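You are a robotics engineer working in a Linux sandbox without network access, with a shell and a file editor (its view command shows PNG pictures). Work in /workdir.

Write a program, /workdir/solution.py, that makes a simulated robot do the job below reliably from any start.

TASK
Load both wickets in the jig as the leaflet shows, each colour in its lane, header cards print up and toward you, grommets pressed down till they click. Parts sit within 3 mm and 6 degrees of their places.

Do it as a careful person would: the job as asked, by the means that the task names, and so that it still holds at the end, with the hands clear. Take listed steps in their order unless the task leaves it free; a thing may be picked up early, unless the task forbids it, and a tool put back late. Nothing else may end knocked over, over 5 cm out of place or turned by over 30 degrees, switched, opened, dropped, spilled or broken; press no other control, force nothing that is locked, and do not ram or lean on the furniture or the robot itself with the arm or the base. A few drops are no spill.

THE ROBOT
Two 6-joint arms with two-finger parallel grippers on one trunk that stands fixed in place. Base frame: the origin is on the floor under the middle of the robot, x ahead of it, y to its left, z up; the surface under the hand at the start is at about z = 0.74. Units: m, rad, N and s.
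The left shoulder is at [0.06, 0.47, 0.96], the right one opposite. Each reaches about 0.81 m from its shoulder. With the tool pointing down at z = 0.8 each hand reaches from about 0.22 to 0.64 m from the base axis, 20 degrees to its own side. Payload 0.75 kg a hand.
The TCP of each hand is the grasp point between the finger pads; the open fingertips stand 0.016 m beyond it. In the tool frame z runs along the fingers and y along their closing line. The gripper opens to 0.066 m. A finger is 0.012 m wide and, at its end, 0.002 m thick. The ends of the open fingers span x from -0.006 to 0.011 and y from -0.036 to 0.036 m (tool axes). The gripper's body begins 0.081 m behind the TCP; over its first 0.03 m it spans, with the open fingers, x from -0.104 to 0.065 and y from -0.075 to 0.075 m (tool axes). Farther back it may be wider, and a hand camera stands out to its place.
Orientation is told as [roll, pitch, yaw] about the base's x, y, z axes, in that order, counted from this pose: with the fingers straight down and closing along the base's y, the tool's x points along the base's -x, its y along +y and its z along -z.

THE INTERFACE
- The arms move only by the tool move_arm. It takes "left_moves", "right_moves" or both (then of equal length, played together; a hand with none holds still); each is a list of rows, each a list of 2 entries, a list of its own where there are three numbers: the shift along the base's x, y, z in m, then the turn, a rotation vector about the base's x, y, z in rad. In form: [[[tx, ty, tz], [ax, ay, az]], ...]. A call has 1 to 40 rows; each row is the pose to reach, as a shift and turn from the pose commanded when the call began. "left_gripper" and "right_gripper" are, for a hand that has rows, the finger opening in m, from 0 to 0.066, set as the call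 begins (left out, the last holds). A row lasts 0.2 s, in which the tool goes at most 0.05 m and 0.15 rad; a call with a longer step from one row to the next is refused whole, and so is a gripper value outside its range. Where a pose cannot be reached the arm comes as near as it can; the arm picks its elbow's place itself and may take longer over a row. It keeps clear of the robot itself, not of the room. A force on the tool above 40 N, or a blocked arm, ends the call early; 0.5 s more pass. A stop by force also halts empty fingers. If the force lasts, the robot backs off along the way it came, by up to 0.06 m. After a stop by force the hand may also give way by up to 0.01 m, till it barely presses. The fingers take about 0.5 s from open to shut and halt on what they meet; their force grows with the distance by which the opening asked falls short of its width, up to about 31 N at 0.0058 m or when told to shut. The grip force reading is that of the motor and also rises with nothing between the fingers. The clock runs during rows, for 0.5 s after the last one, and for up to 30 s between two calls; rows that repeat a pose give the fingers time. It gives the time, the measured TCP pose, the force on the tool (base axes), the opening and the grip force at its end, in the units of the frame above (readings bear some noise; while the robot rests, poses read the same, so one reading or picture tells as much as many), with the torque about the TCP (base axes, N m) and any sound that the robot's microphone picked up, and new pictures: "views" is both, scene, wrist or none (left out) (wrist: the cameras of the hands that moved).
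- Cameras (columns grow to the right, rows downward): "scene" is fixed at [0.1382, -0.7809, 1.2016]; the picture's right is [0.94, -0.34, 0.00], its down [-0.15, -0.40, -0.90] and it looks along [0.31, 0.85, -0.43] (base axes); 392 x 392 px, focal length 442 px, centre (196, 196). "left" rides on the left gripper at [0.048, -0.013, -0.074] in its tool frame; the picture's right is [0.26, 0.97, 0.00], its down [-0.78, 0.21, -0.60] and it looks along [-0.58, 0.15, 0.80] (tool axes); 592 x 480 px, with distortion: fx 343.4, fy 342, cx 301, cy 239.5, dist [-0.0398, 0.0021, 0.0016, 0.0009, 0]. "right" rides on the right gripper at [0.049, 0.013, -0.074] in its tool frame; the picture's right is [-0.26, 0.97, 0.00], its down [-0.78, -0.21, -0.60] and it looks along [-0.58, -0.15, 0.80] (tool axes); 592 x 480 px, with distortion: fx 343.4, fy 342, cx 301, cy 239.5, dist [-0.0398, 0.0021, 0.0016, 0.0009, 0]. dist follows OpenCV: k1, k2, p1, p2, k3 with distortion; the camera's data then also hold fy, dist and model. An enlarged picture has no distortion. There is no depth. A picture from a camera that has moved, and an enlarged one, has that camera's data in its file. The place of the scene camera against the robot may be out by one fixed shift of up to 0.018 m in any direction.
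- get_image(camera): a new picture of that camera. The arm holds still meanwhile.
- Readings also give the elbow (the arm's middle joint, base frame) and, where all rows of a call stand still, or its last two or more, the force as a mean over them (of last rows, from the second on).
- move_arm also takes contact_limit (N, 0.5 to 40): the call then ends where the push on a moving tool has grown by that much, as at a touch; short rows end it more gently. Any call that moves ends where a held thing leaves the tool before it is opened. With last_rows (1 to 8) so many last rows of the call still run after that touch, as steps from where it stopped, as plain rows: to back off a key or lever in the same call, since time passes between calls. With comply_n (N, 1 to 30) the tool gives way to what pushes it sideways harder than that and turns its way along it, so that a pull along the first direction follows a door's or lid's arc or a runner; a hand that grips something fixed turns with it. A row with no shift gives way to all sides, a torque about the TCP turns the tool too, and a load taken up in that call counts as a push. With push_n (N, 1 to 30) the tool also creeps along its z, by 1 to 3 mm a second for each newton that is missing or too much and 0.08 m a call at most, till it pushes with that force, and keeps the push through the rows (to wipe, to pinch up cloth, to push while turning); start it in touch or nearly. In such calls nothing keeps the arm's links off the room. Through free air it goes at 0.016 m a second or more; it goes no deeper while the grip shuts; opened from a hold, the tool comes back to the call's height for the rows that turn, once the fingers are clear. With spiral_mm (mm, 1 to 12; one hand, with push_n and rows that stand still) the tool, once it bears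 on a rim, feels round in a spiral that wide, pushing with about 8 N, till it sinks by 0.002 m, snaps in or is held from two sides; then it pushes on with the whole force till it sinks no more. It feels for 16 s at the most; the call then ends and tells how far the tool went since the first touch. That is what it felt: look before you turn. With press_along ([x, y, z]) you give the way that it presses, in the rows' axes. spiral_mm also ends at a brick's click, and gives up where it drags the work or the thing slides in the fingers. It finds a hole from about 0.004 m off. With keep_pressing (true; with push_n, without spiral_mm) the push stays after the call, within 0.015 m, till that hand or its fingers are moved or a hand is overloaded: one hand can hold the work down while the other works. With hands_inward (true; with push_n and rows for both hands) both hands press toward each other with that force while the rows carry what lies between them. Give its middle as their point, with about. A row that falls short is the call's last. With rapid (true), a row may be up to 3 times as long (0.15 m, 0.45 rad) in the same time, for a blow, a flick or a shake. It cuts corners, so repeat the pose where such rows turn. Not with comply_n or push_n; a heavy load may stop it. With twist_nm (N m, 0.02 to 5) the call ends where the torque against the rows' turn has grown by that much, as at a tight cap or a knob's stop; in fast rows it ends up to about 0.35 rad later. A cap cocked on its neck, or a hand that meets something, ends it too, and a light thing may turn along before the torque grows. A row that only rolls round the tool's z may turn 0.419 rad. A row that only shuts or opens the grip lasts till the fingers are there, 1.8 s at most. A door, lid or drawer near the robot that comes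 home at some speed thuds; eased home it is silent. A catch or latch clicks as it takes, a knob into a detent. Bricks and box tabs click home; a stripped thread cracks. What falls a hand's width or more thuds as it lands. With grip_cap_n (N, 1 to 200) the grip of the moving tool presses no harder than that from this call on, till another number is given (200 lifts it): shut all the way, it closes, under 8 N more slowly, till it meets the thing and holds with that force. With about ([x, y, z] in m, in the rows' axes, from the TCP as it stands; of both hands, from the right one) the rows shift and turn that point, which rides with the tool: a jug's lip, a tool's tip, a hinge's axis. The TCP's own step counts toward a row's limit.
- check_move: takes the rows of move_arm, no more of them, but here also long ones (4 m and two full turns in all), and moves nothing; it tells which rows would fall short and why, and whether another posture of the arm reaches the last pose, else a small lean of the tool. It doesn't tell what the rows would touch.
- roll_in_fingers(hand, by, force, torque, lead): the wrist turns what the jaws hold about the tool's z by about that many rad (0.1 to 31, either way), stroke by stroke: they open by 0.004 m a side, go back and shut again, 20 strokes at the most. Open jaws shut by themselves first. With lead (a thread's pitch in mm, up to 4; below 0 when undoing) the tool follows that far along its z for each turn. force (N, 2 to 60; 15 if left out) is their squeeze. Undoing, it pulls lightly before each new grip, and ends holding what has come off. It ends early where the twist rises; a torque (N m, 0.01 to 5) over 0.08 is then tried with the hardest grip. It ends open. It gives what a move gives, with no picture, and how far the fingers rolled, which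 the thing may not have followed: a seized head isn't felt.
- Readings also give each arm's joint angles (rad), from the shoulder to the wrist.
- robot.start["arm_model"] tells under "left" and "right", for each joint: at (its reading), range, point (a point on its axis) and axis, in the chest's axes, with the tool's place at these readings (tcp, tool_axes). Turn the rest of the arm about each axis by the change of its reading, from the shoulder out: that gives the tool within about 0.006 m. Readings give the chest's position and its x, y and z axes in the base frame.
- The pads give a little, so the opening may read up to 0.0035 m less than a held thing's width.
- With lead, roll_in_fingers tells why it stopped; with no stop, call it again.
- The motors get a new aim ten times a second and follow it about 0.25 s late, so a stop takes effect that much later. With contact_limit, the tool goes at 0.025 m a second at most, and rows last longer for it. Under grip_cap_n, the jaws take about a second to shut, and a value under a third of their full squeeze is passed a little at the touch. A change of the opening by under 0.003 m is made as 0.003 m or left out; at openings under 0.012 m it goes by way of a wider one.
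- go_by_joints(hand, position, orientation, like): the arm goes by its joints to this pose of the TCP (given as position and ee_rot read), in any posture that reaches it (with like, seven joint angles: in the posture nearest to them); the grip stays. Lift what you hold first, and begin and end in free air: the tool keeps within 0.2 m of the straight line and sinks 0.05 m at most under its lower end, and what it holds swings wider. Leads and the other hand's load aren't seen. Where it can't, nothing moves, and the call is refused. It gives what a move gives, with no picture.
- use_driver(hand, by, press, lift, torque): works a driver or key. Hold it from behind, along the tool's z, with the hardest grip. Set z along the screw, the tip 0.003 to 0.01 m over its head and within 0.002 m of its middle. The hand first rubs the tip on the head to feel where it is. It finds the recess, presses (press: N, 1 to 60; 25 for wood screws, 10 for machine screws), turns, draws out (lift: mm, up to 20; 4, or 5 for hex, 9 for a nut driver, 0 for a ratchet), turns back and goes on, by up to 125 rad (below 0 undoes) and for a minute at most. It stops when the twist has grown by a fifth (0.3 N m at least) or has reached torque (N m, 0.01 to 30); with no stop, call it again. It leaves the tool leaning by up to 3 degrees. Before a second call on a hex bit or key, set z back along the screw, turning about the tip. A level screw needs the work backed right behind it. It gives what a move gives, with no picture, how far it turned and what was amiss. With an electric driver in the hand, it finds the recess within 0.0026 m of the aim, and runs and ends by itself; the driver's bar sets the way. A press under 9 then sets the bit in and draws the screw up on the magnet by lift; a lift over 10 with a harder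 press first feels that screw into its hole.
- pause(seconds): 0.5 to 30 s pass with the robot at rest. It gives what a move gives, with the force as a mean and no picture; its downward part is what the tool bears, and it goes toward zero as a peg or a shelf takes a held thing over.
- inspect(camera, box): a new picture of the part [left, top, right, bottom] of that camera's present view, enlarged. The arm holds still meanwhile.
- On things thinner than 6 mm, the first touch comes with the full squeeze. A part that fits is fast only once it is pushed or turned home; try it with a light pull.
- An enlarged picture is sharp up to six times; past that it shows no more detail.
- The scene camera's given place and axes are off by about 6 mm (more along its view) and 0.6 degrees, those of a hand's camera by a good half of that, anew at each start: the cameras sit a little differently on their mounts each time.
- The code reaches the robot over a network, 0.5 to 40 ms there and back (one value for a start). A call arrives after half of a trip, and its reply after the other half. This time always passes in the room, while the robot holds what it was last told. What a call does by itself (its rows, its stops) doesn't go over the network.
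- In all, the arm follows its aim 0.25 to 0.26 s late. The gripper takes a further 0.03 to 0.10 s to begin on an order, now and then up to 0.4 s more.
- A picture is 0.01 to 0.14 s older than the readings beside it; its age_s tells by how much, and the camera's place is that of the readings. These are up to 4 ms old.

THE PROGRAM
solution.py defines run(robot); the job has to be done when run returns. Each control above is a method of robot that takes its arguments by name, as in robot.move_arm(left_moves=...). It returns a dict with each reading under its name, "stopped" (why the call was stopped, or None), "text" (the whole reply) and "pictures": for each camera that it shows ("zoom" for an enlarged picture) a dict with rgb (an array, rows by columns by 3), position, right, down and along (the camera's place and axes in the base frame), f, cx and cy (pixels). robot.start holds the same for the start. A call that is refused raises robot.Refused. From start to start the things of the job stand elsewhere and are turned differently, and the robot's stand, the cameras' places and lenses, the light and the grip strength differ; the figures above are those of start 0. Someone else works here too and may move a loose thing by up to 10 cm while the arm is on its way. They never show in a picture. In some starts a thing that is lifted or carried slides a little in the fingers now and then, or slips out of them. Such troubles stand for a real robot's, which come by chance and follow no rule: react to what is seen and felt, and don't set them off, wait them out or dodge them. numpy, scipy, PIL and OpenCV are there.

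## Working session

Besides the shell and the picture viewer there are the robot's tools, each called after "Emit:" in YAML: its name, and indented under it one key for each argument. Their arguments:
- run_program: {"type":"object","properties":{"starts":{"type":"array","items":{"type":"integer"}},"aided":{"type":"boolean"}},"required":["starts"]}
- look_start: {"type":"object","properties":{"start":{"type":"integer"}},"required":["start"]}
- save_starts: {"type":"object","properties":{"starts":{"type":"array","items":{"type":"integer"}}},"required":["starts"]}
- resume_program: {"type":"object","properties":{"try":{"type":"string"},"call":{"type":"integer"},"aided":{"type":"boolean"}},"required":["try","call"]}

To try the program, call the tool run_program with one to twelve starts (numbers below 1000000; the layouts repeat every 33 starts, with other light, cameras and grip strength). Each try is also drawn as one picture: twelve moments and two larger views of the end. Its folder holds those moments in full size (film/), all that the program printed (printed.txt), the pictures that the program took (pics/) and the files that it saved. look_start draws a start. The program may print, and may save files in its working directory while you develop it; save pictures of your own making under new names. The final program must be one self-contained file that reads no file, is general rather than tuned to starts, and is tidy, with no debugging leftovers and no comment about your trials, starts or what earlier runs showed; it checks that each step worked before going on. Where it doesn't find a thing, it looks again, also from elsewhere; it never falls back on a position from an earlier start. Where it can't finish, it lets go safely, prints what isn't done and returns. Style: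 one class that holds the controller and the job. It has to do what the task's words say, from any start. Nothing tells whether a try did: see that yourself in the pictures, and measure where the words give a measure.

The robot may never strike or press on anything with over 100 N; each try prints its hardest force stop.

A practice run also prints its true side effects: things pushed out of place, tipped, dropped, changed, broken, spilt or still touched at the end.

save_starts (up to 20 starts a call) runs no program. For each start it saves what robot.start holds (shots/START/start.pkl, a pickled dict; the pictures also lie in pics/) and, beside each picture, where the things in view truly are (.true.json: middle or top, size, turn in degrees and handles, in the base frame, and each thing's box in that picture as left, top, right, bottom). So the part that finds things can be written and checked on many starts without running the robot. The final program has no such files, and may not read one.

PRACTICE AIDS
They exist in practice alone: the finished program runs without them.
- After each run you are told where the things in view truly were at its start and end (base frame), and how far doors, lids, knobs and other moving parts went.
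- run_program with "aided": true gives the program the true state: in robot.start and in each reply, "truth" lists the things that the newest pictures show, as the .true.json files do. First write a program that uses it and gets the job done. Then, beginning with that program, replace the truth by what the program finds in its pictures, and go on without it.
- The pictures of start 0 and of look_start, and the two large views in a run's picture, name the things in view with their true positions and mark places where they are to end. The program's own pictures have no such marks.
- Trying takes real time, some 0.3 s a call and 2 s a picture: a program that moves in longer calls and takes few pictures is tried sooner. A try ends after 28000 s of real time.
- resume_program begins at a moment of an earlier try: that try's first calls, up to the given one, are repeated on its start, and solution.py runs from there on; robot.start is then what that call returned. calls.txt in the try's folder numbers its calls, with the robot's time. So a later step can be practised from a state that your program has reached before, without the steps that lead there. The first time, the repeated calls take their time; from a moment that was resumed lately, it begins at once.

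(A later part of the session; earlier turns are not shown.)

```bash
cd /workdir && sed -n 1,81p dev/core.py && sed -n 1158,1560p dev/core.py
```

```text
"""Loads two wire wickets in the jig: wickets, backing cards, bag wads, header cards, grommets.

Each arm first calibrates itself against the jig with its hand camera. From then on all poses are
in the jig's frame: the origin lies on the table under the middle between the two slots, x points
away from the robot and z up. Things are found by colour, measured by fitting their edges, and
measured again in the fingers before they are set in.
"""
from contextlib import suppress
from itertools import product
from types import SimpleNamespace as Record

import cv2
import numpy as np
from scipy.optimize import least_squares
from scipy.spatial.transform import Rotation

SIDES = ("left", "right")

# ---- The robot (m, rad) ----
UPPER_ARM, FOREARM, HAND, JOINT_AXES = (0.05955, 0.0, 0.3), 0.3, 0.1998, (2, 1, 1, 2, 1, 2)
# How far a joint's command must lead its reading against its load and its friction, at lift angles 0 and 1.
SAG = np.array([[0, -13.5, -5.5, 0, -1.5, 0], [0, -27.5, -5.5, 0, -1.5, 0]]) * 1e-3
PLAY = np.array([[1.3, 10, 2, 1.2, 0.3, 1.2], [1.3, 16, 2, 1.2, 0.3, 1.2]]) * 1e-3
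STIFFNESS = np.array([43, 265, 227, 10, 37, 10])  # N m per rad
DOWN = np.diag([-1.0, 1.0, -1.0, 1.0])  # the tool pointing down and facing along x
TIP = np.array([0.0036, 0.0, 0.0151])  # midway between the fingertips, in the tool frame
EYE = np.array([0.048, 0.0, -0.074])  # about where a hand's camera is
OPEN, TRUNK_FRONT, MOST_BEND, MOST_LEAN = 0.066, 0.15, 2.35, 0.92
# A finger's cross-sections from the tip up: z, x range, and y range beyond half the opening.
FINGER = np.array([[0.0151, -0.0013, 0.0085, 0.0, 0.0019],
                   [-0.0399, -0.0207, 0.0196, 0.0051, 0.0254],
                   [-0.0520, -0.0270, 0.0290, 0.0065, 0.0280],
                   [-0.0810, -0.0270, 0.0270, 0.0080, 0.0280]])

# ---- The things of the job (m); a flat part's origin lies under the middle between its holes ----
TABLE_Z, JIG_TOP, REST_TOP, SLOT_FLOOR, LANE_Y, LEG_Y = 0.74, 0.026, 0.014, 0.005, 0.052, 0.016
LEG_RADIUS, HOLE_RADIUS, BORE_RADIUS = 0.002, 0.003, 0.0021
CHAMFER, SQUASH = 0.001, 0.0046  # of a grommet: its rims, and the share by which a newton of grip flattens it
LEAFLET_SLOPE = np.radians(63)
RIBS = ((-0.116, -0.102), (0.004, 0.018), (0.088, 0.124))  # along a card rest
BOXES = {
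    "pedestal": ((-0.200, -0.800, 0), (0.190, 0.800, 0.105)),  # the robot's own, which the hands must keep off
    "jig": ((-0.195, -0.100, 0), (0.045, 0.100, JIG_TOP)),
    "leaflet": ((0, -0.210, 0), (0.200, 0.210, 0.265)),
    "holder": ((-0.022, -0.032, 0), (0.022, 0.032, 0.026)),
    "rest": ((-0.130, -0.018, 0), (0.130, 0.018, 0.003)),
    "wicket": ((-0.002, -0.018, 0), (0.002, 0.018, 0.082)),
    "backing": ((-0.170, -0.028, 0), (0.016, 0.028, 0.004)),
    "blue": ((-0.170, -0.028, 0), (0.016, 0.028, 0.014)),
    "pink": ((-0.170, -0.028, 0), (0.016, 0.028, 0.014)),
    "header": ((-0.026, -0.028, 0), (0.016, 0.028, 0.004)),
    "grommet": ((-0.007, -0.007, 0), (0.007, 0.007, 0.012)),
}
BOXES = {kind: np.array(box, float) for kind, box in BOXES.items()}
SQUEEZE = {"backing": 12, "header": 12, "grommet": 9}  # N; cards and rubber are held gently
# How far a held part may have moved along and about the tool's axes, or a twisted wicket along and about its own.
STEADY, SLID = (0.002, 0.0007, 0.002, 0.015, 0.04, 0.015), (0.004, 0.001, 0.005, 0.03, 0.15, 0.1)
TWISTED = (0.0007, 0.0004, 0.0007, 0.008, 0.015, 0.15)
DETOUR = 2.0  # what it costs to put a part down on its way, against the cost of an awkward hold
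COUNTS = {"blue": 2, "pink": 2, "backing": 2, "header": 2, "holder": 2, "grommet": 4, "wicket": 2}
TABLE = np.array([[-0.42, -0.72], [0.32, 0.66]])  # where things are looked for
BEHIND_JIG = np.array([[0.06, -0.25], [0.32, 0.25]])  # where the leaflet's foot is looked for
WADS, CARDS = ("blue", "pink"), ("backing", "header")
FLAT = WADS + CARDS
LABEL = np.array([[0.024, -0.026, JIG_TOP], [0.041, 0.026, JIG_TOP]])  # about a lane's middle
SLOT = np.array([[-0.00275, -0.0184, JIG_TOP], [0.00275, 0.0184, JIG_TOP]])
# Colours against the table's: log red/green, log blue/green, least log brightness.
COLOURS = {"jig": (0.25, -0.30, -0.9), "holder": (0.30, -0.28, -0.9), "rest": (0.28, -0.23, -0.9),
           "backing": (0.33, -0.38, -0.9), "blue": (-0.31, 0.28, -0.7), "pink": (0.35, 0.15, -0.6),
           "header": (0.06, 0.04, 0.2), "leaflet": (0.06, 0.04, 0.05), "grommet": (0.92, -0.03, -1.9)}

# ---- Where the cameras look; y and yaw count toward the arm's own side ----
# For the calibration: x and y on the jig, the distance, and the hand's yaw and lean in degrees.
JIG_VIEWS = ((-0.06, 0, 0.30, -30, -10), (-0.04, 0, 0.26, -70, 0), (-0.03, 0.03, 0.24, -20, 20),
             (-0.02, 0.02, 0.22, 25, 0), (-0.06, 0.03, 0.27, 70, -15), (-0.05, 0, 0.26, 140, -35),
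             (-0.01, -0.02, 0.22, -50, 25), (0, 0.04, 0.21, 0, -5), (-0.05, 0, 0.32, 10, 10),
             (-0.05, 0, 0.30, -50, -20), (-0.05, 0.05, 0.28, 45, -20))
# For the survey: x and y in the robot's base frame.
TABLE_VIEWS = ((0.33, 0.04), (0.56, 0.04), (0.57, 0.24), (0.33, 0.26), (0.33, 0.47), (0.54, 0.44))


    def nearest_arm(self, point):
        return min(self.arms, key=lambda arm: length(apply(arm.base, arm.shoulder) - point))

    def search(self):
        """Looks for the missing things: where one was last seen, then patch by patch over the whole table."""
        patches = apply(self.arms[0].base, grid((0.32, 0.57), np.arange(-0.46, 0.6, 0.21), [TABLE_Z]))
        patches = [self.last_seen, *patches[np.argsort(length(patches - self.last_seen))]]
        for turn, patch in product((0, 0.6), patches):
            if not self.missing() or not self.patience:
                return
            self.patience -= 1
            views, area = self.look_round(patch, 0.34, turn), patch[:2] + [[-0.14], [0.14]]
            for kind in self.missing() if views else ():
                if kind == "wicket":
                    self.check_holders()
                if kind in self.missing():
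                    self.gather(kind, views, area)
                if kind != "grommet" and kind in self.missing():
                    self.survey(views, area, [kind])

    # ---------------------------------------------------------------- planning

    @staticmethod
    def ways(kind):
        """The turns under which a part stays the same."""
        return spin(2, np.radians(np.arange(0, 360, {"grommet": 15, "wicket": 180}.get(kind, 360))))

    def holds(self, kind):
        """The ways to hold a part: tool poses in its frame, widths, costs and whether the camera faces the holes."""
        leans, around = np.radians(np.arange(-50, 51, 5)), np.radians(np.arange(0, 360, 15))
        if kind == "grommet":
            rows = grid([0], [0], [0.0065], around, leans, [0.014], [0])
        elif kind == "wicket":
            leans = np.radians(np.r_[-150:-110:10, -110:111:5, 120:151:10])
            rows = np.vstack([grid([0], [0], [0.052, 0.07], [0, np.pi], leans, [0.036], [0]),
                              grid([0], [LEG_Y, -LEG_Y], [0.052, 0.07], around, leans, [0.004], [1.5])])
        else:
            middle = BOXES[kind][:, 0].mean()
            along = [0.004] if kind == "header" else np.arange(-0.06, 0.061, 0.015)
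            height = 0.004 if kind in WADS else -0.002
            rows = grid(middle + np.array(along), [0], [height], [0, np.pi], leans, [0.056], [0])
            rows[:, 6] = ((rows[:, 0] - middle) / 0.035) ** 2
            if kind == "header":
                rows = np.vstack([rows, grid([middle], [0], [-0.002], [np.pi / 2, -np.pi / 2], leans, [0.042], [2])])
            rows[:, 2] += 0.005 * abs(np.sin(rows[:, 4]))
        yaws, leans, widths, costs = rows[:, 3:].T
        pinch = TIP - (0, 0, 0.002 * (kind == "wicket"))
        poses = frame(rows[:, :3]) @ spin(2, yaws) @ spin(1, -leans) @ DOWN @ frame(-pinch)
        if kind == "wicket":  # a camera in its plane measures it badly
            costs = costs + 4 * np.exp(-(apply(poses, EYE)[:, 0] / 0.025) ** 2)
        own = np.array([planes(block) for block in blocks(kind)])
        usable = self.room_for_hand(poses, widths, own, floor=-1) > 0.001
        return Record(poses=poses[usable], widths=widths[usable], costs=costs[usable],
                      facing=((yaws == 0) | (kind not in FLAT))[usable])

    @staticmethod
    def gape(width):
        """The opening with which the fingers pass a part of this width."""
        return min(width + 0.012, OPEN) if width else 0.0

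    def room_for_hand(self, poses, widths, solids, floor=0.0):
        """The clearance of the hand at each pose, its fingers opened to pass these widths."""
        gaps = np.zeros(len(poses))
        for width in np.unique(widths):
            alike = widths == width
            gaps[alike] = self.clearance(poses[alike], self.hand_spheres(self.gape(width)), solids, floor)
        return gaps

    def strain(self, arm, kind, poses, holds, solids=None, care=0.6, most_lean=MOST_LEAN):
        """The cost of each hold (columns) on a part at each pose (rows); infinite where it can't be had.

        care is the weight of the tool's lean.
        """
        tools = poses[:, None] @ holds.poses
        q, room = self.joints_for(arm, tools)
        leans = np.arccos(np.clip(-tools[..., 2, 2], -1, 1))
        costs = 0.02 / (abs(room) + 0.02) + 0.05 * q[..., 5] ** 2 + 0.4 / q[..., 2] ** 4
        costs += care * (leans ** 2 + 6 * leans ** 4)
        costs += sum(2 * np.exp(-(length(q - shunned) / 0.25) ** 2) for shunned in arm.shunned)
        costs[(room <= 0) | (leans > most_lean)] = np.inf
        if solids is not None:
            rows, columns = np.nonzero(costs < np.inf)
            tools, widths = tools[rows, columns], holds.widths[columns]
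            bottoms = apply(poses, corners(BOXES[kind]))[rows, :, 2].min(-1)
            tips = apply(tools, finger_blocks(0)[0])[..., 2].min(-1)
            tools[:, 2, 3] += np.maximum(bottoms + 0.0015 - tips, 0)
            gaps = np.minimum(*(self.room_for_hand(raised(tools, rise), widths, solids) for rise in (0, 0.02)))
            reachable = self.joints_for(arm, raised(tools, 0.06))[1] > -0.1
            tightness = 0.0005 / (np.maximum(gaps, 0) + 0.0005) - 2000 * np.minimum(gaps, 0)
            costs[rows, columns] += np.where((gaps > -0.003) & reachable, tightness, np.inf)
        return costs

    def grasp_for(self, thing, holds, solids):
        """The cheapest of the holds on a part where it lies, with either arm."""
        costs = [holds.costs + self.strain(arm, thing.kind, thing.pose[None], holds, solids)[0] for arm in self.arms]
        arm, hold = np.unravel_index(np.argmin(costs), np.shape(costs))
        return Record(cost=np.min(costs), arm=self.arms[arm], thing=thing,
                      hold=holds.poses[hold], width=holds.widths[hold])

    def spots(self, kind, seat, solids):
        """Free spots on the table or the jig where a part can be put down so, and costs for the cramped ones."""
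        spots = self.random.uniform((0.2, -0.3, -np.pi), (0.55, 0.4, np.pi), (12000, 3))
        poses = frame(apply(self.arms[0].base, spots * (1, 1, 0)) * (1, 1, 0), spots * (0, 0, 1))
        footing = apply(poses, np.clip(apply(seat, corners(BOXES[kind])), -0.04, 0.04))
        on_jig = ((footing > BOXES["jig"][0]) & (footing < BOXES["jig"][1]))[..., :2].all((1, 2))
        poses[on_jig, 2, 3] = JIG_TOP
        spheres = self.part_spheres(kind, seat)
        gaps = self.clearance(poses, spheres, solids, floor=-1)
        if on_jig.any():
            gaps[on_jig] = self.clearance(poses[on_jig], spheres, solids[1:], floor=-1)
        free = np.flatnonzero(gaps > 0.008)[:1500]
        return poses[free] @ seat, 0.01 / gaps[free]

    def plan(self, thing, place, later=None):
        """The cheapest way to take a part to its place, straight or by a spot where it is put down first.

        With later, the solids that will be there when the part is due, it is only put down for now.
        """
        kind, holds, now = thing.kind, self.holds(thing.kind), self.solids(without=[thing])
        then = now if later is None else np.concatenate([now, later])
        ways, routes, picks, sets = self.ways(kind), [], {}, {}
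        for arm in self.arms:
            ends = self.strain(arm, kind, place.pose @ ways, holds, then, 1.4) + np.where(holds.facing, 0, np.inf)
            picks[arm.side] = holds.costs + self.strain(arm, kind, thing.pose[None], holds, now)[0]
            sets[arm.side] = holds.costs + ends.min(0)
            costs = picks[arm.side] + ends + (0 if later is None else np.inf)
            way, hold = np.unravel_index(costs.argmin(), costs.shape)
            routes.append(Record(cost=costs.min(), arm=arm, hold=hold, way=ways[way], spot=None))
        if min(route.cost for route in routes) > DETOUR + 1:
            spots, cramped = self.spots(kind, seats(kind)[0], then)
            for giver, taker in product(self.arms if len(spots) else [], repeat=2):
                chosen = np.arange(len(spots))
                for obstacles in (None, then):
                    first, second = (self.via(arm, kind, spots[chosen], holds, costs[arm.side], obstacles)
                                     for arm, costs in ((giver, picks), (taker, sets)))
                    costs = first.min(1) + second.min(1) + cramped[chosen]
                    costs += length(spots[chosen, :3, 3] - thing.pose[:3, 3])
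                    best = np.argsort(costs)[:80]
                    chosen = chosen[best]
                hold = first[best[0]].argmin()
                routes.append(Record(cost=costs[best[0]] + DETOUR, arm=giver, hold=hold, spot=spots[chosen[0]]))
        route = min(routes, key=lambda route: route.cost)
        route.thing, route.width, route.hold = thing, holds.widths[route.hold], holds.poses[route.hold]
        return route

    def loose(self, kind):
        """The parts of a kind that aren't placed yet, from right to left."""
        return sorted((thing for thing in self.of_kind(kind) if not thing.placed), key=lambda thing: thing.pose[1, 3])

    def choose(self, place):
        """The route of the loose part that suits a place: one that is astray, else the one on the same side."""
        things = self.loose(place.kind)
        if not things:
            raise Trouble(f"no {place.kind} was found")
        rank = sum(other.kind == place.kind and not other.thing and other.pose[1, 3] < place.pose[1, 3]
                   for other in self.places)
        for thing in things:
            if thing.kind == "grommet" and thing.pose[2, 2] < 0.5:  # it lies on its side, so either end may come up
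                cost, pose = self.plan(thing, place).cost, thing.pose
                thing.pose = pose @ frame((0, 0, BOXES["grommet"][1, 2]), (np.pi, 0, 0))
                thing.pose = pose if cost < self.plan(thing, place).cost else thing.pose
        routes = [self.plan(thing, place) for thing in things]
        costs = [length(thing.pose[:3, 3] - place.pose[:3, 3]) if place.kind in WADS else 10 * abs(n - rank)
                 for n, thing in enumerate(things)]
        costs = [cost + min(route.cost, 30) - 50 * route.thing.astray for route, cost in zip(routes, costs)]
        return routes[np.argmin(costs)]

    def far_grommet(self):
        """A route that brings near a grommet which the loaded jig would put out of easy reach, or None."""
        later, holds = solids_of(self.places[:-4]), self.holds("grommet")
        for thing, place in zip(self.loose("grommet"), sorted(self.places[-4:], key=lambda place: place.pose[1, 3])):
            now = self.solids(without=[thing])
            then = np.concatenate([now, later])
            if self.grasp_for(thing, holds, then).cost > self.grasp_for(thing, holds, now).cost + 0.5:
                route = self.plan(thing, place, later)
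                if route.cost < np.inf:
                    return route
        return None

    def via(self, arm, kind, spots, holds, costs, solids):
        """The costs of the holds with the strain at each spot added; only the cheapest holds are tried."""
        upright = -(spots[0] @ holds.poses)[:, 2, 2] > np.cos(MOST_LEAN)
        tried = np.argsort(np.where(upright, costs, np.inf))[:40]
        total = np.full((len(spots), len(costs)), np.inf)
        some = Record(poses=holds.poses[tried], widths=holds.widths[tried])
        total[:, tried] = costs[tried] + self.strain(arm, kind, spots, some, solids)
        return total

    # ---------------------------------------------------------------- handling

    def go_over(self, arm, pose, opening=None):
        """Travels to a tool pose in free air."""
        self.take_turn(arm)
        self.travel(arm, self.joints_for(arm, pose)[0], opening)

    def widest(self, pose, least):
        """The full opening, which hides the least from the camera, if there is room for it at a tool pose."""
        return OPEN if self.clearance(pose[None], self.hand_spheres(OPEN), self.solids())[0] > 0.006 else least

    def measure(self, thing, view, doubt):
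        """Measures a resting thing anew. False if it doesn't show where it was."""
        fit = self.fit_resting(thing.kind, thing.pose, [view], doubt, [thing])
        if fit.count < 15 or fit.support < (0.6 if fit.colour > 0.4 else 0.75):
            return False
        thing.pose = fit.pose
        return True

    def confirm(self, arm, thing, doubt):
        """Measures a part with the hand's camera, or strikes it. Returns the view."""
        view = self.look(arm)
        if not self.measure(thing, view, doubt):
            self.forget(thing)
            raise Trouble(f"the {thing.kind} isn't where it was")
        return view

    @staticmethod
    def shows_print(view, header):
        """Whether a header's top is more mottled along its line of print than along its bare end."""
        def mottle(x):
            spots = grid(x + np.linspace(-0.002, 0.002, 5), np.linspace(-0.018, 0.018, 73), [BOXES["header"][1, 2]])
            pixels = project(view, apply(inverse(view.camera) @ header.pose, spots)).reshape(5, -1, 2)
            shades = np.log(sample(view.image, pixels)[..., 0] + 4)
            return np.percentile(abs(shades - cv2.blur(shades, (9, 1))), 60)

        return mottle(-0.014) > min(2.2 * mottle(0.009), 0.03)

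    def reach(self, route):
        """Measures a part from close by and brings the fingers to its hold, but no deeper than what lies under them."""
        arm, thing, hold = route.arm, route.thing, route.hold
        clear = apply(thing.pose, corners(BOXES[thing.kind]))[:, 2].max() - apply(thing.pose @ hold, TIP)[2] + 0.02
        opening = self.widest(raised(thing.pose @ hold, clear), self.gape(route.width))
        self.go_over(arm, raised(thing.pose @ hold, clear + 0.01), opening)
        for doubt in (0.003, 0.001):
            self.settle(arm, raised(thing.pose @ hold, clear))
            view = self.confirm(arm, thing, doubt)
        if thing.kind == "header" and not thing.blank and not self.shows_print(view, thing):
            thing.blank = True
            raise Trouble("a header lies print down")
        tips = apply(thing.pose @ hold, finger_blocks(self.gape(route.width))[:2, ::2].reshape(-1, 3))
        pose = raised(thing.pose @ hold, max((ground(tips, self.solids()) - tips[:, 2]).max() - 0.0005, 0))
        self.set_fingers(arm, self.gape(route.width))
        self.approach(arm, raised(pose, 0.005), TIP, 0.0008)
        self.sink(arm, pose, TIP)

    def grasp(self, route):
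        """Shuts the fingers on a part."""
        arm, thing = route.arm, route.thing
        self.reach(route)
        self.set_fingers(arm, 0, SQUEEZE.get(thing.kind, 12))
        for _ in range(3):
            if arm.opening > route.width + 0.002:  # the fingertips drag on what lies under them
                self.nod(arm, 0.0007)
        if thing.kind not in SQUEEZE:
            self.set_fingers(arm, 0)
        if not route.width - 0.0045 < arm.opening < route.width + 0.002:
            self.forget(thing)
            raise Trouble(f"the fingers missed the {thing.kind}")
        arm.grip = inverse(self.tool(arm)) @ thing.pose
        arm.grip[1, 3] = inverse(route.hold)[1, 3]
        arm.held, arm.width = thing, arm.opening

    def way_out(self, thing, fixed):
        """The level shift, clear of the fixed solids, after which a part is best taken; else one into the open."""
        kind, holds = thing.kind, self.holds(thing.kind)
        pose = levelled(kind, thing.pose) if kind in FLAT else thing.pose
        shifts = grid(np.linspace(-0.04, 0.04, 9), np.linspace(-0.04, 0.04, 9), [0])
        spheres = self.part_spheres(kind, pose)
        stages = [frame(share * shifts + (0, 0, 0.001)) for share in (0, 0.2, 0.5, 0.8, 1.1)]
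        gaps, all_gaps = (np.array([self.clearance(stage, spheres, solids, floor=-1) for stage in stages])
                          for solids in (fixed, self.solids(without=[thing])))
        costs = [holds.costs + self.strain(arm, kind, frame(0.7 * shifts) @ pose, holds, fixed) for arm in self.arms]
        costs = np.min(costs, (0, 2)) + 10 * length(shifts) + 2 * (all_gaps.min(0) < gaps.min(0) - 0.001)
        openness = 3 * np.minimum(gaps[-1], 0.03) + length(shifts) + self.random.random(len(shifts)) / 50
        costs = np.minimum(costs, 50 - openness)
        return shifts[np.argmin(np.where(gaps.min(0) >= np.minimum(gaps[0], 0.0005), costs, np.inf))]

    @staticmethod
    def purchase(thing, way):
        """Where the shut fingertips come down to move a part that way, and how far they go before it follows."""
        if thing.kind != "wicket":
            return apply(thing.pose, BOXES[thing.kind].mean(0) * (1, 1, 2)), 0.0
        along = way @ thing.pose[:3, 2]  # the wire is pushed by its bar or by the inside of a leg
        height, slack = (-0.011, 0.007) if along > 0.7 else (0.015, 0.007) if along < -0.7 else (0.035, 0.013)
        return apply(thing.pose, (0, 0, height)), slack

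    def shove(self, thing):
        """Drags a part that the fingers can't get round into the open, with their shut tips pressed down.

        Loose grommets may be swept along; they are looked for anew.
        """
        kind, light = thing.kind, [other for other in self.loose("grommet") if other is not thing]
        shift = self.way_out(thing, self.solids(without=[thing, *light]))
        way = shift / (length(shift) + 1e-9)
        spot, slack = self.purchase(thing, way)
        yaws, leans = grid(np.radians(np.arange(0, 360, 15)), np.radians(np.arange(-40, 41, 10))).T
        tools = frame(spot) @ spin(2, yaws) @ spin(1, -leans) @ DOWN @ frame(-TIP)
        pushes = Record(poses=inverse(thing.pose) @ tools, widths=np.zeros(len(tools)), costs=0)
        route = self.grasp_for(thing, pushes, self.solids(without=[thing]))
        if route.cost == np.inf:
            self.forget(thing)
            raise Trouble(f"the {kind} can't be reached")
        arm = route.arm
        self.reach(route)
        start = frame(slack * way) @ self.tool(arm)
        for _ in range(4):
            rest = self.miss(arm, frame(shift) @ start, TIP)[:3] * (1, 1, 0) @ arm.base[:3, :3]
            if length(rest) > 0.005:
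                rows = [[(share * rest).tolist(), [0, 0, 0]] for share in np.clip(np.linspace(-0.3, 1, 20), 0, 1)]
                self.read(self.robot.move_arm(**{arm.side + "_moves": rows}, push_n=4))
        self.anchor(arm)
        thing.pose = frame(self.miss(arm, start, TIP)[:3] * (-1, -1, 0)) @ thing.pose
        self.let_go(arm)
        for grommet in light:
            spheres = self.part_spheres("grommet", np.eye(4))
            if self.clearance(grommet.pose[None], spheres, solids_of([thing]), floor=-1) < 0:
                self.forget(grommet)
        self.confirm(arm, thing, 0.01)

    def pick(self, route):
        """Takes a part up and measures how it sits in the fingers."""
        self.grasp(route)
        self.rise(route.arm, 0.035, 0.005)
        self.check_grip(route.arm, self.look(route.arm))

    def check_grip(self, arm, view):
        """Measures how the held part sits in the fingers; where it has slid, the fit is repeated from there."""
        thing, tool = arm.held, self.tool(arm, view.q)
        force = self.reply[arm.side + "_grip_force"] * (thing.kind == "grommet")
        for _ in range(3):
            squash = inverse(arm.grip) @ np.diag([1, 1 - SQUASH * force, 1, 1]) @ arm.grip
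            slips = [(STEADY, tool @ frame(TIP)), (SLID, tool @ frame(TIP))]
            if thing.kind == "wicket":
                slips.append((TWISTED, thing.pose @ frame((0, 0, apply(inverse(arm.grip), TIP)[2]))))
            fits = [self.locate(thing.kind, thing.pose @ squash, [view], *slip, [thing]) for slip in slips]
            fit = max(fits, key=lambda fit: fit.merit + 0.04 * fit.count * (fit is fits[0]))
            if fit.support < 0.5:
                raise Trouble(f"the {thing.kind} doesn't show in the fingers")
            thing.pose = fit.pose @ np.linalg.inv(squash)
            arm.grip = inverse(tool) @ thing.pose
            if fit is fits[0]:
                return

    def lower(self, arm, pose):
        """Brings the held part to just over a pose, or as near to it as the fingertips allow."""
        tips = apply(pose @ inverse(arm.grip), finger_blocks(arm.opening)[:2].reshape(-1, 3))
        bottom = apply(pose, corners(BOXES[arm.held.kind]))[:, 2].min()
        pose = raised(pose, max(bottom - tips[:, 2].min(), 0)) @ inverse(arm.grip)
        middle = apply(arm.grip, BOXES[arm.held.kind].mean(0))
        self.glide(arm, raised(pose, 0.003), 0.004)
        for _ in range(6):
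            self.trim(arm, pose, middle, 0.0007, 5)
            if self.miss(arm, pose, middle)[2] > -0.002:
                return
            self.nod(arm, -0.002)

    def press(self, arm, pose):
        """Pushes the held grommet down on its line, harder step by step, and tells whether it snapped home."""
        point, snaps = arm.grip[:3, 3], self.snaps
        push = -2 * self.jacobian(arm, arm.q, point)[2] / STIFFNESS  # 2 N more
        self.set_fingers(arm, 0)
        for _ in range(20):
            self.follow(arm, [arm.command + push + self.correction(arm, pose, point)] * 2, 0.004)
            if self.snaps > snaps or self.reply[arm.side + "_wrist_force"][2] > 32:
                break
        arm.ways = np.zeros(6)
        self.follow(arm, [arm.q + self.lead(arm.q, arm.ways)] * 2, 0.01)
        self.trim(arm, pose, point, 0.0005, 6)
        return self.snaps > snaps

    def let_go(self, arm):
        """Opens the fingers and draws them up clear of the part."""
        arm.held = None
        self.set_fingers(arm, self.gape(arm.opening + 0.002))
        self.nod(arm, 0.006)
        self.rise(arm, 0.045)
        self.set_fingers(arm, self.widest(self.tool(arm), min(arm.opening, OPEN)))

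    def put_down(self, arm, spot):
        """Puts the held part down at a free spot."""
        self.go_over(arm, raised(spot, 0.03) @ inverse(arm.grip))
        with suppress(Trouble):
            self.check_grip(arm, self.look(arm))
        self.settle(arm, raised(spot, 0.012) @ inverse(arm.grip))
        self.lower(arm, spot)
        thing = arm.held
        self.let_go(arm)
        thing.pose, thing.astray = spot, True
        self.confirm(arm, thing, 0.002)

    def set_aside(self, arm):
        """Puts the held part down wherever it can be taken up afresh."""
        thing, solids = arm.held, self.solids(without=[arm.held])
        attitude = seats(thing.kind)[0] if thing.kind in FLAT else thing.pose
        spots, costs = self.spots(thing.kind, grounded(thing.kind, attitude), solids)
        hold = Record(poses=inverse(arm.grip)[None], widths=np.array([arm.opening]))
        costs += self.strain(arm, thing.kind, spots, hold, solids)[:, 0]
        if np.min(costs, initial=np.inf) == np.inf:
            costs = length(spots[:, :3, 3] - thing.pose[:3, 3])
        self.rise(arm, max(0.1 - thing.pose[2, 3], 0))
        self.put_down(arm, spots[costs.argmin()])

    def measure_wicket(self, lane, view):
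        """Measures how a wicket stands in its slot, from all views since it was last touched."""
```

```bash
cd /workdir && sed -n 1560,1836p dev/core.py
```

```text
        """Measures how a wicket stands in its slot, from all views since it was last touched."""
        lane.views.append(view)
        guess, spread = lane.wicket.pose, (0.0007, 0.0005, 0.0007, 0.02, 0.04, 0.02)
        fit = self.locate("wicket", guess, lane.views, spread, guess, [lane.wicket])
        if fit.support > 0.5 and fit.count > 10:
            lane.wicket.pose = fit.pose

    def mouth(self, place, way):
        """The pose at which a part begins to go onto the legs or into the slot."""
        if place.kind == "wicket":
            return raised(place.pose, JIG_TOP - SLOT_FLOOR) @ way
        wicket = place.lane.wicket.pose
        turn = wrap(2 * heading(wicket)) / 2
        leg = (place.pose[1, 3] - place.lane.y) * np.sign(wicket[1, 1])
        return frame(apply(wicket, (0, leg, BOXES["wicket"][1, 2])), (0, 0, turn)) @ way

    def aim(self, arm, place, way):
        """Holds the part where the camera sees it beside its target, measures both, and gives the mouth."""
        kind, mouth = place.kind, self.mouth(place, way)
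        ahead = -(mouth @ inverse(arm.grip))[:3, 0] * (1, 1, 0)
        ahead /= length(ahead)
        if kind in FLAT:
            height = max(mouth[2, 3] - 0.014 - BOXES[kind][1, 2], place.pose[2, 3] + 0.012)
            beside = frame((0, 0, height - mouth[2, 3]) - 0.032 * ahead) @ mouth
        else:
            beside = frame(0.014 * ahead + (0, 0, 0.008)) @ mouth
        self.go_over(arm, raised(beside, mouth[2, 3] + 0.02 - beside[2, 3]) @ inverse(arm.grip))
        self.settle(arm, beside @ inverse(arm.grip))
        view = self.look(arm)
        self.check_grip(arm, view)
        if kind == "wicket":
            spread = (0.001, 0.001, 0.0007, 0.002, 0.002, 0.003)
            fit = self.locate("jig", np.eye(4), [view], spread, mouth, self.of_kind("jig"))
            return fit.pose @ mouth if fit.support > 0.6 else mouth
        self.measure_wicket(place.lane, view)
        mouth = self.mouth(place, way)
        self.rise(arm, mouth[2, 3] + 0.012 - arm.held.pose[2, 3])
        return mouth

    def thread(self, arm, mouth):
        """Feeds the held part through its mouth in short steps, kept on its line till it is guided or stalls."""
        pose, point = mouth @ inverse(arm.grip), arm.grip[:3, 3]
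        self.settle(arm, raised(pose, 0.008), point)
        arc = arm.base[:3, :3] @ self.jacobian(arm, arm.q, point)[:3, 1]
        aimed = np.inf
        for _ in range(20):
            height = -self.miss(arm, pose, point)[2]
            if height < -0.006 or height > aimed + 0.009:
                return
            aimed = min(aimed, height) - 0.002
            if height > -0.002:
                line = frame(arc / arc[2] * (height + 0.001)) @ pose
                self.trim(arm, line, point, 0.0005 + 0.1 * max(height - 0.002, 0), 8 if height > 0.001 else 1)
            self.nod(arm, -0.002)

    def insert(self, arm, place, way):
        """Threads the held part onto the legs or into the slot.

        Where it stalls, the height of the touch tells how far the camera misjudged its distance, and it
        is tried again, a little to each side.
        """
        bias, turned = np.zeros(3), [(0, 0, 1), (0, 0, -1)] * (place.kind == "wicket")
        shifted = [(1, 0, 0), (-1, 0, 0), (0, 1, 0), (0, -1, 0), (2, 0, 0), (-2, 0, 0)]
        for ahead, aside, turn in [(0, 0, 0), (0, 0, 0), *turned, *shifted]:
            mouth = self.aim(arm, place, way)
            offset = 0.0013 * self.tool(arm)[:3, :2] @ (ahead, aside) * (1, 1, 0)
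            self.thread(arm, frame(bias + offset) @ mouth @ spin(2, 0.07 * turn))
            place.lane.views = []
            view = self.look(arm)
            self.check_grip(arm, view)
            height, sight = (arm.held.pose - mouth)[2, 3], (arm.held.pose - view.camera)[:3, 3]
            if height < -0.0045:
                return
            bias = sight / min(sight[2], -0.05) * np.clip(height + 0.0007, -0.003, 0.003)
            self.nod(arm, 0.012)
            self.rise(arm, 0.012)
        raise Trouble(f"the {place.kind} doesn't go in")

    @staticmethod
    def is_threaded(thing, place):
        """Whether a part is on the legs, or in the slot, of an open place."""
        top = JIG_TOP if place.kind == "wicket" else SLOT_FLOOR + BOXES["wicket"][1, 2]
        return (thing.kind == place.kind and not place.thing and thing.pose[2, 3] < top - 0.003
                and thing.pose[2, 2] > 0.9 and length((thing.pose - place.pose)[:2, 3]) < 0.007)

    @staticmethod
    def misfit(thing, place):
        """How far a part's middle is from where it belongs."""
        return length(middle_of(thing.kind, thing.pose) - middle_of(place.kind, place.pose))

    def seat(self, arm, place):
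        """Lowers the threaded part home, presses a grommet till it snaps, lets go, and measures how it sits."""
        thing, poses = arm.held, place.pose @ self.ways(place.kind)
        pose = poses[np.argmin(abs(wrap(heading(poses) - heading(thing.pose))))]
        self.lower(arm, pose)
        if thing.kind == "grommet" and not thing.snapped:
            thing.snapped = self.press(arm, pose @ inverse(arm.grip))
        self.let_go(arm)
        thing.pose, place.tries = pose, place.tries + 1
        views = [self.look(arm), self.look_at(arm, middle_of(thing.kind, pose), 0.18, -0.7 * arm.outward, 0.1)]
        place.lane.views = [view for view in views if view]
        fit = self.fit_anyhow(thing.kind, pose, place.lane.views, 0.003 if thing.kind == "wicket" else 0.0015, [thing])
        if fit.support > 0.5:
            thing.pose = fit.pose
        if thing.kind == "wicket":
            place.lane.wicket = thing
        home = self.misfit(thing, place) < 0.0025 and thing.snapped == (thing.kind == "grommet")
        if home or place.tries == 3:
            thing.placed, place.thing = True, thing

    # ---------------------------------------------------------------- the job

    def read_lanes(self, views):
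        """Lays out the places of all parts in the leaflet's order; the labels tell each lane's colour."""
        def blueness(y):
            shares = grid(np.linspace(0.1, 0.9, 5), np.linspace(0.1, 0.9, 9), [0])
            spots = LABEL[0] + shares * (LABEL[1] - LABEL[0]) + (0, y, 0)
            return sum(values_at(view, self.likeness(view, "blue") - self.likeness(view, "pink"), spots).sum()
                       for view in views)

        blue = max((LANE_Y, -LANE_Y), key=blueness)
        self.lanes = [Record(y=y, colour=colour, wicket=None, views=[]) for y, colour in zip((blue, -blue), WADS)]
        self.places, height = [], SLOT_FLOOR
        for layer in ("wicket", "backing", "wad", "wad", "header", "grommet"):
            for lane, leg in product(self.lanes, (LEG_Y, -LEG_Y) if layer == "grommet" else (0,)):
                kind = lane.colour if layer == "wad" else layer
                pose = frame((0, lane.y + leg, height))
                self.places.append(Record(kind=kind, lane=lane, pose=pose, thing=None, tries=0))
            height = JIG_TOP if layer == "wicket" else height + BOXES[kind][1, 2]

    def get_ready(self):
        """Calibrates both arms and finds all things."""
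        views = []
        for arm in self.arms:
            self.anchor(arm)
        for arm in self.arms:
            views += self.prepare_arm(arm) + self.overview(arm)
        self.add("pedestal", self.arms[0].base @ frame((0, 0, TABLE_Z)))
        self.read_lanes(views)
        self.find_leaflet(views)
        for y in (0, 0.15, -0.15):
            if not self.of_kind("leaflet"):
                views += self.look_round(np.array([0.1, y, 0]), 0.4, 0)
                self.find_leaflet(views)
        self.survey(views, TABLE, self.missing())
        self.check_holders()

    def recover(self):
        """Frees the hands after a trouble."""
        for arm in self.arms:
            if arm.held and arm.opening < arm.width / 2:
                self.lose(arm)
            if arm.held and not any(self.is_threaded(arm.held, place) for place in self.places):
                self.set_aside(arm)
            elif arm.opening < OPEN - 0.003:
                self.let_go(arm)

    def persist(self, step, *arguments):
        """Repeats a step till it tells that it is done; a posture in which it went wrong is shunned from then on."""
        for _ in range(20):
            try:
                self.recover()
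                self.search()
                if step(*arguments):
                    return
            except self.failures as trouble:
                print("Trouble:", trouble)
                self.active.shunned.append(self.active.q)
        raise Trouble("too many troubles")

    def free(self, thing):
        """Brings a part that can't be taken to its place from where it lies into a better position."""
        holds = self.holds(thing.kind)
        if thing.kind in FLAT:  # one that lies on a slant may be taken with upright fingers, too
            roll = np.arctan2(*thing.pose[2, 1:3])
            level = spin(0, -roll) @ frame((0, 0, -BOXES[thing.kind][1, 1] * abs(np.sin(roll))))
            holds = Record(poses=np.concatenate([holds.poses, level @ holds.poses]), costs=np.tile(holds.costs, 2),
                           widths=np.append(holds.widths, holds.widths * np.cos(roll)))
        route = self.grasp_for(thing, holds, self.solids(without=[thing]))
        if route.cost < np.inf:
            self.pick(route)
            self.set_aside(route.arm)
        else:
            self.shove(thing)

    def turn_over(self, thing):
        """Tips a header that lies print down past its edge and lets it fall on its other face."""
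        kind, holds, solids = thing.kind, self.holds(thing.kind), self.solids(without=[thing])
        spots, cramped = self.spots(kind, seats(kind)[0], solids)
        spots = spots[np.argsort(cramped)[:400]] @ inverse(seats(kind)[0])
        spots = np.concatenate([raised(spots, height) @ grounded(kind, spin(1, tilt))
                                for height, tilt in product((0.015, 0.04), (1.9, -1.9))])
        picks = [self.strain(arm, kind, thing.pose[None], holds, solids)[0] for arm in self.arms]
        costs = np.array([pick + self.strain(arm, kind, spots, holds, solids, 0.2, 1.3)
                          for arm, pick in zip(self.arms, picks)])
        if costs.min() == np.inf:
            return self.free(thing)
        arm, spot, hold = np.unravel_index(np.argmin(costs + 40 * spots[:, 2, 3:]), costs.shape)
        self.pick(Record(arm=self.arms[arm], thing=thing, hold=holds.poses[hold], width=holds.widths[hold]))
        self.put_down(self.arms[arm], spots[spot])

    def fetch_grommet(self):
        """Brings one far grommet near. True when there is none."""
        route = self.far_grommet()
        if route:
            self.pick(route)
            self.put_down(route.arm, route.spot)
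        return not route

    def fill(self, place):
        """Does the next step toward having a part in a place. True when it is in."""
        for thing in self.loose(place.kind):
            if self.is_threaded(thing, place):
                route = self.grasp_for(thing, self.holds(thing.kind), self.solids(without=[thing]))
                self.grasp(route)
                self.seat(route.arm, place)
                return thing.placed
        route = self.choose(place)
        if route.thing.blank:
            self.turn_over(route.thing)
        elif route.cost == np.inf:
            self.free(route.thing)
        elif route.spot is None:
            self.pick(route)
            self.insert(route.arm, place, route.way)
            self.seat(route.arm, place)
        else:
            self.pick(route)
            self.put_down(route.arm, route.spot)
        return route.thing.placed

    def review(self):
        """Measures the uppermost parts, the headers and the grommets, once more."""
        for lane in self.lanes:
            target = np.array([-0.01, lane.y, 0.06])
            views = [self.look_at(self.nearest_arm(target), target, 0.2, yaw, -0.1) for yaw in (-0.6, 0.6)]
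            views = [view for view in views if view]
            for place in self.places[-6:]:
                if place.lane is lane and views:
                    fit = self.fit_anyhow(place.kind, place.thing.pose, views, 0.0007, [place.thing])
                    if fit.support > 0.7 and fit.count > 30:
                        place.thing.pose = fit.pose

    def report(self):
        """Prints what isn't done."""
        faults = [] if self.places else ["nothing is loaded"]
        for place in self.places:
            name = f"the {place.kind} at height {place.pose[2, 3]:.3f} m in the {place.lane.colour} lane"
            if not place.thing:
                faults.append(f"{name} is missing")
            elif self.misfit(place.thing, place) > 0.003:
                faults.append(f"{name} is {1000 * self.misfit(place.thing, place):.0f} mm off")
            elif place.kind == "grommet" and not place.thing.snapped:
                faults.append(f"{name} didn't click")
        print("Not done: " + "; ".join(faults) if faults else "Done: both wickets are loaded.")

    def run(self):
        """Does the whole job and takes the hands away."""
        try:
            self.get_ready()
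            for place in self.places:
                if place.kind != "grommet":
                    self.persist(self.fetch_grommet)
                self.persist(self.fill, place)
            self.review()
        except self.failures as trouble:
            print("Giving up:", trouble)
            with suppress(*self.failures):
                self.recover()
        for arm in self.arms:
            with suppress(*self.failures):
                self.park(arm)
        self.report()


def run(robot):
    WicketLoader(robot).run()
```

```bash
cd /workdir && sed -n 1005,1157p dev/core.py
```

```text
    def fit_anyhow(self, kind, guess, views, doubt, without=()):
        """Fits a thing whose ends may be off its guess by doubt (m) in any direction."""
        half = np.ptp(BOXES[kind], axis=0) / 2
        turns = (0.1, 0.1, 1e-4) if kind == "grommet" else doubt / np.sqrt(half @ half - half ** 2)
        return self.locate(kind, guess, views, (doubt, doubt, doubt, *turns), without=without)

    def recognise(self, kind, guess, views, fitter, doubt):
        """Fits a thing, either way round, to the views that show it best. None unless it fits well."""
        views, middle = self.best_views(kind, guess, views), frame(BOXES[kind].mean(0))
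        ways = [guess, guess @ middle @ spin(2, np.pi) @ inverse(middle)][:1 + (kind in FLAT)]
        fit = max((fitter(kind, way, views, doubt) for way in ways), key=lambda fit: fit.merit)
        shown = fit.shown > 0.45 if kind == "wicket" else fit.colour > 0.4
        return fit if fit.support > 0.5 and fit.count > 20 and shown and not self.taken(kind, fit.pose) else None

    def taken(self, kind, pose):
        """Whether a thing at this pose would have its middle in a known thing. A wicket has room for other things."""
        spots = [(apply(inverse(thing.pose), middle_of(kind, pose)), BOXES[thing.kind]) for thing in self.things
                 if (thing.kind == "wicket") == (kind == "wicket")]
        return any((spot > low).all() and (spot < high).all() for spot, (low, high) in spots)

    def covers(self, kind, pose):
        """Whether a thing at this pose would lie over or under a known one of its kind."""
        spots = [apply(inverse(thing.pose), middle_of(kind, pose)) for thing in self.of_kind(kind)]
        return any(((spot > BOXES[kind][0]) & (spot < BOXES[kind][1]))[:2].all() for spot in spots)

    def add(self, kind, pose, astray=False):
        """Notes a thing; astray tells that it no longer lies where it did at the start."""
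        self.things.append(Record(kind=kind, pose=pose, astray=astray, blank=False, placed=False, snapped=False))
        return self.things[-1]

    def forget(self, thing):
        """Strikes a thing that isn't where it was; a wicket may have gone together with its holder."""
        self.last_seen = middle_of(thing.kind, thing.pose) * (1, 1, 0)
        gone = [thing] + [holder for holder in self.of_kind("holder")
                          if thing.kind == "wicket" and length(holder.pose[:3, 3] - thing.pose[:3, 3]) < 0.01]
        self.things = [other for other in self.things if not any(other is item for item in gone)]

    def lose(self, arm):
        """Notes that the held part has slipped out."""
        self.forget(arm.held)
        arm.held = None

    def missing(self):
        """The kinds of which too few things are known."""
        return [kind for kind, count in COUNTS.items() if len(self.of_kind(kind)) < count]

    def find_leaflet(self, views):
        """Adds the leaflet if it shows: its foot gives its line, and its sides its place on that line."""
        kind, solids, fits = "leaflet", self.solids(), []
        for guess in self.candidates(kind, views, BEHIND_JIG, 0, 3):
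            if abs(heading(guess)) < 0.6:
                pose = self.fit_resting(kind, guess, self.best_views(kind, guess, views), 0.012).pose
                poses = pose @ frame(grid([0], np.arange(-0.22, 0.22, 0.002), [0]))
                scores = sum(self.agreement(self.clues(view, kind, pose, solids), poses, 2) for view in views)
                fit = self.recognise(kind, poses[scores.argmax()], views, self.fit_resting, 0.004)
                fits += [(scores.max(), fit.pose)] if fit else []
        if fits:
            self.add(kind, max(fits, key=lambda fit: fit[0])[1])

    def survey(self, views, area, kinds):
        """Adds the things of these kinds that lie level in the area, on the table or on a card rest."""
        for kind in filter(COLOURS.get, kinds):
            guesses = [guess for height in ((REST_TOP, 0) if kind in CARDS else (0,))
                       for guess in self.candidates(kind, views, area, height, COUNTS[kind] + 2)
                       if not self.taken(kind, guess)]
            fits = [self.recognise(kind, guess, views, self.fit_resting, 0.004) for guess in guesses]
            for fit in sorted(filter(None, fits), key=lambda fit: -fit.merit):
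                if kind in self.missing() and not self.covers(kind, fit.pose):
                    card = self.add(kind, fit.pose)
                    if kind == "backing" and card.pose[2, 3] > REST_TOP / 2 and len(self.of_kind("rest")) < 2:
                        self.add("rest", card.pose @ frame((-0.03, 0, -REST_TOP)))

    def check_holders(self):
        """Takes a close look for a missing wicket at each holder that isn't known to have one."""
        for holder in self.of_kind("holder"):
            guess = raised(holder.pose, SLOT_FLOOR)
            if "wicket" in self.missing() and not self.taken("wicket", guess):
                wicket = self.add("wicket", guess)
                middle, yaw = middle_of("wicket", guess), wrap(2 * heading(guess)) / 2
                view = self.look_at(self.nearest_arm(middle), middle, 0.22, yaw, -0.2)
                if not (view and self.measure(wicket, view, 0.002)):
                    self.things.pop()

    def dropped(self, kind, seat, spots, relief):
        """The poses in which a part comes to rest on a relief when it is let down at each x, y and yaw."""
        seat = frame(-middle_of(kind, seat)) @ seat
        spheres = np.float32(self.part_spheres(kind, seat))
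        tips = np.cross(spheres[:, :3] / np.maximum(abs(spheres[:, :3]).max(0), 0.02) ** 2, (0, 0, 1))
        poses = frame(spots * (1, 1, 0), spots * (0, 0, 1))
        for step in np.geomspace(0.008, 0.0002, 22):  # the side that bears is raised till the middle lies lowest
            centres = apply(np.float32(poses), spheres[:, :3])
            needs = sample(relief.heights, (centres[..., 1::-1] - relief.corner[::-1]) / relief.cell) - centres[..., 2]
            poses = poses @ frame(turn=step * tips)[needs.argmax(1)]
        poses[:, 2, 3] = needs.max(1) + spheres[0, 3]
        return poses @ seat

    def likely_poses(self, kind, seat, views, area, relief):
        """The few distinct poses of a dropped part in the area that agree best with the views."""
        alike = solids_of(thing for thing in self.things if kind in COLOURS and thing.kind in COLOURS
                          and length(np.subtract(COLOURS[thing.kind], COLOURS[kind])[:2]) < 0.2)
        clues = [self.clues(view, kind, frame(view.camera[:3, 3] * (1, 1, 0) + (0.1, 0, 0)) @ seat, alike[:0])
                 for view in views]
        for clue in clues:
            if kind == "wicket":
                clue.field = self.edge_field(1.5 * clue.thin, clue.free)
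            if clue.colour is not None:
                clue.colour[silhouette(clue.view, clue.view.camera, alike) & (clue.colour > 0)] = 0
        size = np.ptp(BOXES[kind], axis=0).max()
        count = 15000 + int(6e5 * np.ptp(area, axis=0).prod())
        spots = self.random.uniform([*area[0], -np.pi], [*area[1], np.pi], (count, 3))
        for blur, keep, scatter in ((6, 1000, 0.004), (4, 400, 0.002), (2.5, 400, 0)):
            poses = [self.dropped(kind, seat, some, relief) for some in np.array_split(spots, 1 + len(spots) // 10000)]
            scores = np.concatenate([sum(self.agreement(clue, some, blur) for clue in clues) for some in poses])
            best = np.argsort(-scores)[:keep]
            poses, spots = np.concatenate(poses)[best], np.repeat(spots[best], 15, 0)
            spots += self.random.normal(size=spots.shape) * scatter * np.array([1, 1, 2 / size])
        distinct = []
        while len(poses) and len(distinct) < 3:
            distinct.append(poses[0])
            poses = poses[length(middle_of(kind, poses) - middle_of(kind, poses[0])) > 0.012]
        return distinct

    def best_fit(self, kind, views, area):
        """The best fit, or None, of a thing that lies anyhow in the area: in its place, on the table or on others."""
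        xs, ys = (np.arange(low - 0.1, high + 0.1, 0.002) for low, high in np.transpose(area))
        heights = ground(grid(xs, ys), self.solids(without=self.of_kind("wicket", "leaflet")))
        relief = Record(heights=np.float32(heights).reshape(len(xs), -1), corner=np.float32([xs[0], ys[0]]), cell=0.002)
        guesses = [place.pose for place in self.places if place.kind == kind and not place.thing][:1]
        for seat in seats(kind):
            guesses += self.likely_poses(kind, seat, views, area, relief)
        fits = filter(None, (self.recognise(kind, guess, views, self.fit_anyhow, 0.003) for guess in guesses))
        return max(fits, key=lambda fit: fit.merit, default=None)

    def look_round(self, point, distance, turn):
        """Views of a point from three sides, with the known things blanked out."""
        arm = self.nearest_arm(point)
        views = [self.look_at(arm, point, distance, yaw + turn, lean)
                 for yaw, lean in ((-0.8, -0.3), (0, -0.55), (0.8, -0.3))]
        views = [view for view in views if view]
        for view in views:
            self.mask_known(view)
        return views

    def gather(self, kind, views, area):
        """Adds a missing thing that shows in the views, if a closer look bears it out."""
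        fit = self.best_fit(kind, views, area)
        if fit:
            middle = middle_of(kind, fit.pose)
            views = self.look_round(middle, 0.16 + 0.5 * np.ptp(BOXES[kind], axis=0).max(), 0.3)
            fit = views and self.best_fit(kind, views, middle[:2] + [[-0.03], [0.03]])
        if fit and fit.support > 0.65:
            self.add(kind, fit.pose, astray=True)
```

```bash
cd /workdir && cat dev/lseq.py | head -30; grep -n "" runs/050_start60/dev.txt | tail -60 | cut -c1-200
```

```text
import sys; sys.path.insert(0,'/workdir/dev')
from replay import *
ims=[];W=int(os.environ.get('W',6)); s=float(os.environ.get('S',.36))
for a in sys.argv[1:]:
    if '_' in a: run=a; continue
    N=names(run); lo,hi=map(int,a.split('-')) if '-' in a else (int(a),int(a))
    for n in [n for n in N if lo<=n<=hi]:
        cam=list(loadlog(run)['log'][n][2]['pictures'])[0]
        im=cv2.resize(picture(run,n,cam)[...,::-1],(int(592*s),int(480*s)),interpolation=cv2.INTER_AREA); cv2.putText(im,'%s:%d%s'%(run[-2:],n,cam[0]),(2,14),0,.5,(0,255,255),1); ims.append(im)
while len(ims)%W: ims.append(0*ims[0])
cv2.imwrite('/workdir/dev/t.png',np.vstack([np.hstack(ims[i:i+W]) for i in range(0,len(ims),W)])); print(len(ims))
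91:[1069] SHOVE
92:  [1080] shove [-39.5   4.9  27.2] [10.7, -7.8, 6.6]
93:  [1081] shove [-51.8   7.6  27.2] [11.2, -7.9, 8.7]
94:Trouble: the grommet isn't where it was
95:  [1093] best_fit grommet 4s #338 0.40 0.55 0.59 -> 0.59
96:  [1099] best_fit grommet 3s #341 0.29 0.60 0.68 -> 0.68
97:  [1099] FOUND grommet [-21.   2.  33.] y-65 t93 true[-0.  1. -0.] y-60 t90
98:[1099] SHOVE
99:  [1113] shove [-43.6  -6.9  27.1] [9.1, -4.6, 3.5]
100:  [1114] shove [-47.8  -6.9  27.2] [11.0, -2.2, 6.0]
101:  [1115] shove [-55.4  -8.2  27.1] [8.9, 0.5, 7.6]
102:  [1116] shove [-58.7 -10.   27.2] [7.1, 3.2, 4.7]
103:Trouble: the grommet isn't where it was
104:  [1128] best_fit grommet 4s #347 0.28 0.60 0.55 -> 0.60
105:  [1134] best_fit grommet 2s #350 0.35 0.53 0.70 -> 0.70
106:  [1134] FOUND grommet [-28.  -2.  34.] y-66 t93 true[ 0.  0. -1.] y120 t90
107:[1134] SHOVE
108:  [1151] shove [ 1.9 -8.  27.6] [-14.1, 7.7, 7.3]
109:  [1152] shove [ 1.9 -8.7 27.5] [-14.7, 3.0, 4.0]
110:  [1153] shove [ 1.6 -8.9 27.8] [-19.5, 2.5, 3.0]
111:  [1154] shove [ 0.9 -8.9 27.9] [-23.8, 1.3, 4.0]
112:  [1160] shoved (1.7 5.1 0.2|6.6 0.2 -0.4)
113:[1160] SHOVE
114:  [1172] shove [-47.4   4.4  27.1] [8.6, -4.6, 4.7]
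115:  [1173] shove [-50.2   4.3  27.2] [11.5, -1.0, 7.9]
116:  [1174] shove [-60.8   0.7  27.2] [10.4, 1.8, 7.8]
117:  [1175] shove [-70.6  -4.6  27.3] [6.6, 3.9, 5.0]
118:Trouble: the grommet isn't where it was
119:  [1187] best_fit grommet 3s #359 0.33 0.93 0.71 0.51 -> 0.93
120:  [1193] best_fit grommet 2s #363 0.35 0.82 0.51 -> 0.82
121:  [1193] FOUND grommet [-28. -11.  33.] y-35 t0 true[-0. -0. -1.] y68 t0
122:[1193] PICK grom l c1.1 y120 l-10 at(0,0,7)
123:  [1231] thread x16 (0.2 -2.0 -1.7)
124:  [1250] thread x12 (-1.2 0.2 -6.7)
125:  [1273] seated [ 0.4 -0.   0.2] s0.78 true[-0.  0. -0.] y57 t0 snap
126:[1273] PICK grom r c3.6 y30 l30 at(0,0,6)
127:  [1303] thread x13 (-0.1 -1.7 -6.7)
128:  [1343] seated [0. 0. 0.] s0.15 true[  0.  -1. -36.] y-64 t0 
129:[1343] PICK AGAIN grommet
130:Trouble: the grommet isn't where it was
131:  [1353] best_fit grommet 4s #392 0.49 0.39 0.63 0.51 0.61 -> 0.51
132:  [1359] best_fit grommet 2s #397 0.00 0.41 0.24 0.39 0.43 0.36 
133:  [1366] best_fit grommet 4s #403 0.00 0.33 0.26 0.60 0.61 0.57 
134:  [1373] best_fit grommet 3s #409 0.61 0.51 0.66 0.77 0.68 -> 0.68
135:  [1379] best_fit grommet 2s #414 0.48 0.55 0.59 0.46 0.65 0.62 -> 0.62
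136:  [1386] best_fit grommet 4s #420 0.33 0.38 0.73 0.64 0.75 
137:  [1393] best_fit grommet 4s #425 0.65 0.80 1.00 0.66 0.69 0.75 0.66 -> 0.75
138:  [1399] best_fit grommet 3s #432 0.00 0.15 0.09 0.03 0.49 0.52 0.55 
139:  [1406] best_fit grommet 4s #439 0.00 0.00 0.58 0.74 
140:  [1413] best_fit grommet 3s #443 0.00 1.00 0.56 0.65 
141:  [1420] best_fit grommet 4s #447 0.00 0.33 0.67 0.60 0.52 
142:  [1427] best_fit grommet 4s #452 0.00 0.14 0.33 0.00 0.70 0.71 
143:  [1434] best_fit grommet 4s #458 0.00 0.00 0.05 0.04 0.47 0.47 0.51 
144:[1434] PICK grom r c3.7 y30 l-25 at(0,0,7)
145:  [1467] thread x15 (-0.9 -1.8 -9.7)
146:  [1502] seated [0. 0. 0.] s0.27 true[  1.   0. -24.] y-28 t1 
147:[1502] PICK AGAIN grommet
148:Trouble: the grommet isn't where it was
149:Trouble: no grommet was found
150:Trouble: no grommet was found
```

```bash
cd /workdir && W=3 S=.7 python dev/lseq.py 050_start60 1273 1289 1304 1341 1343 1349
```

```text
6
```

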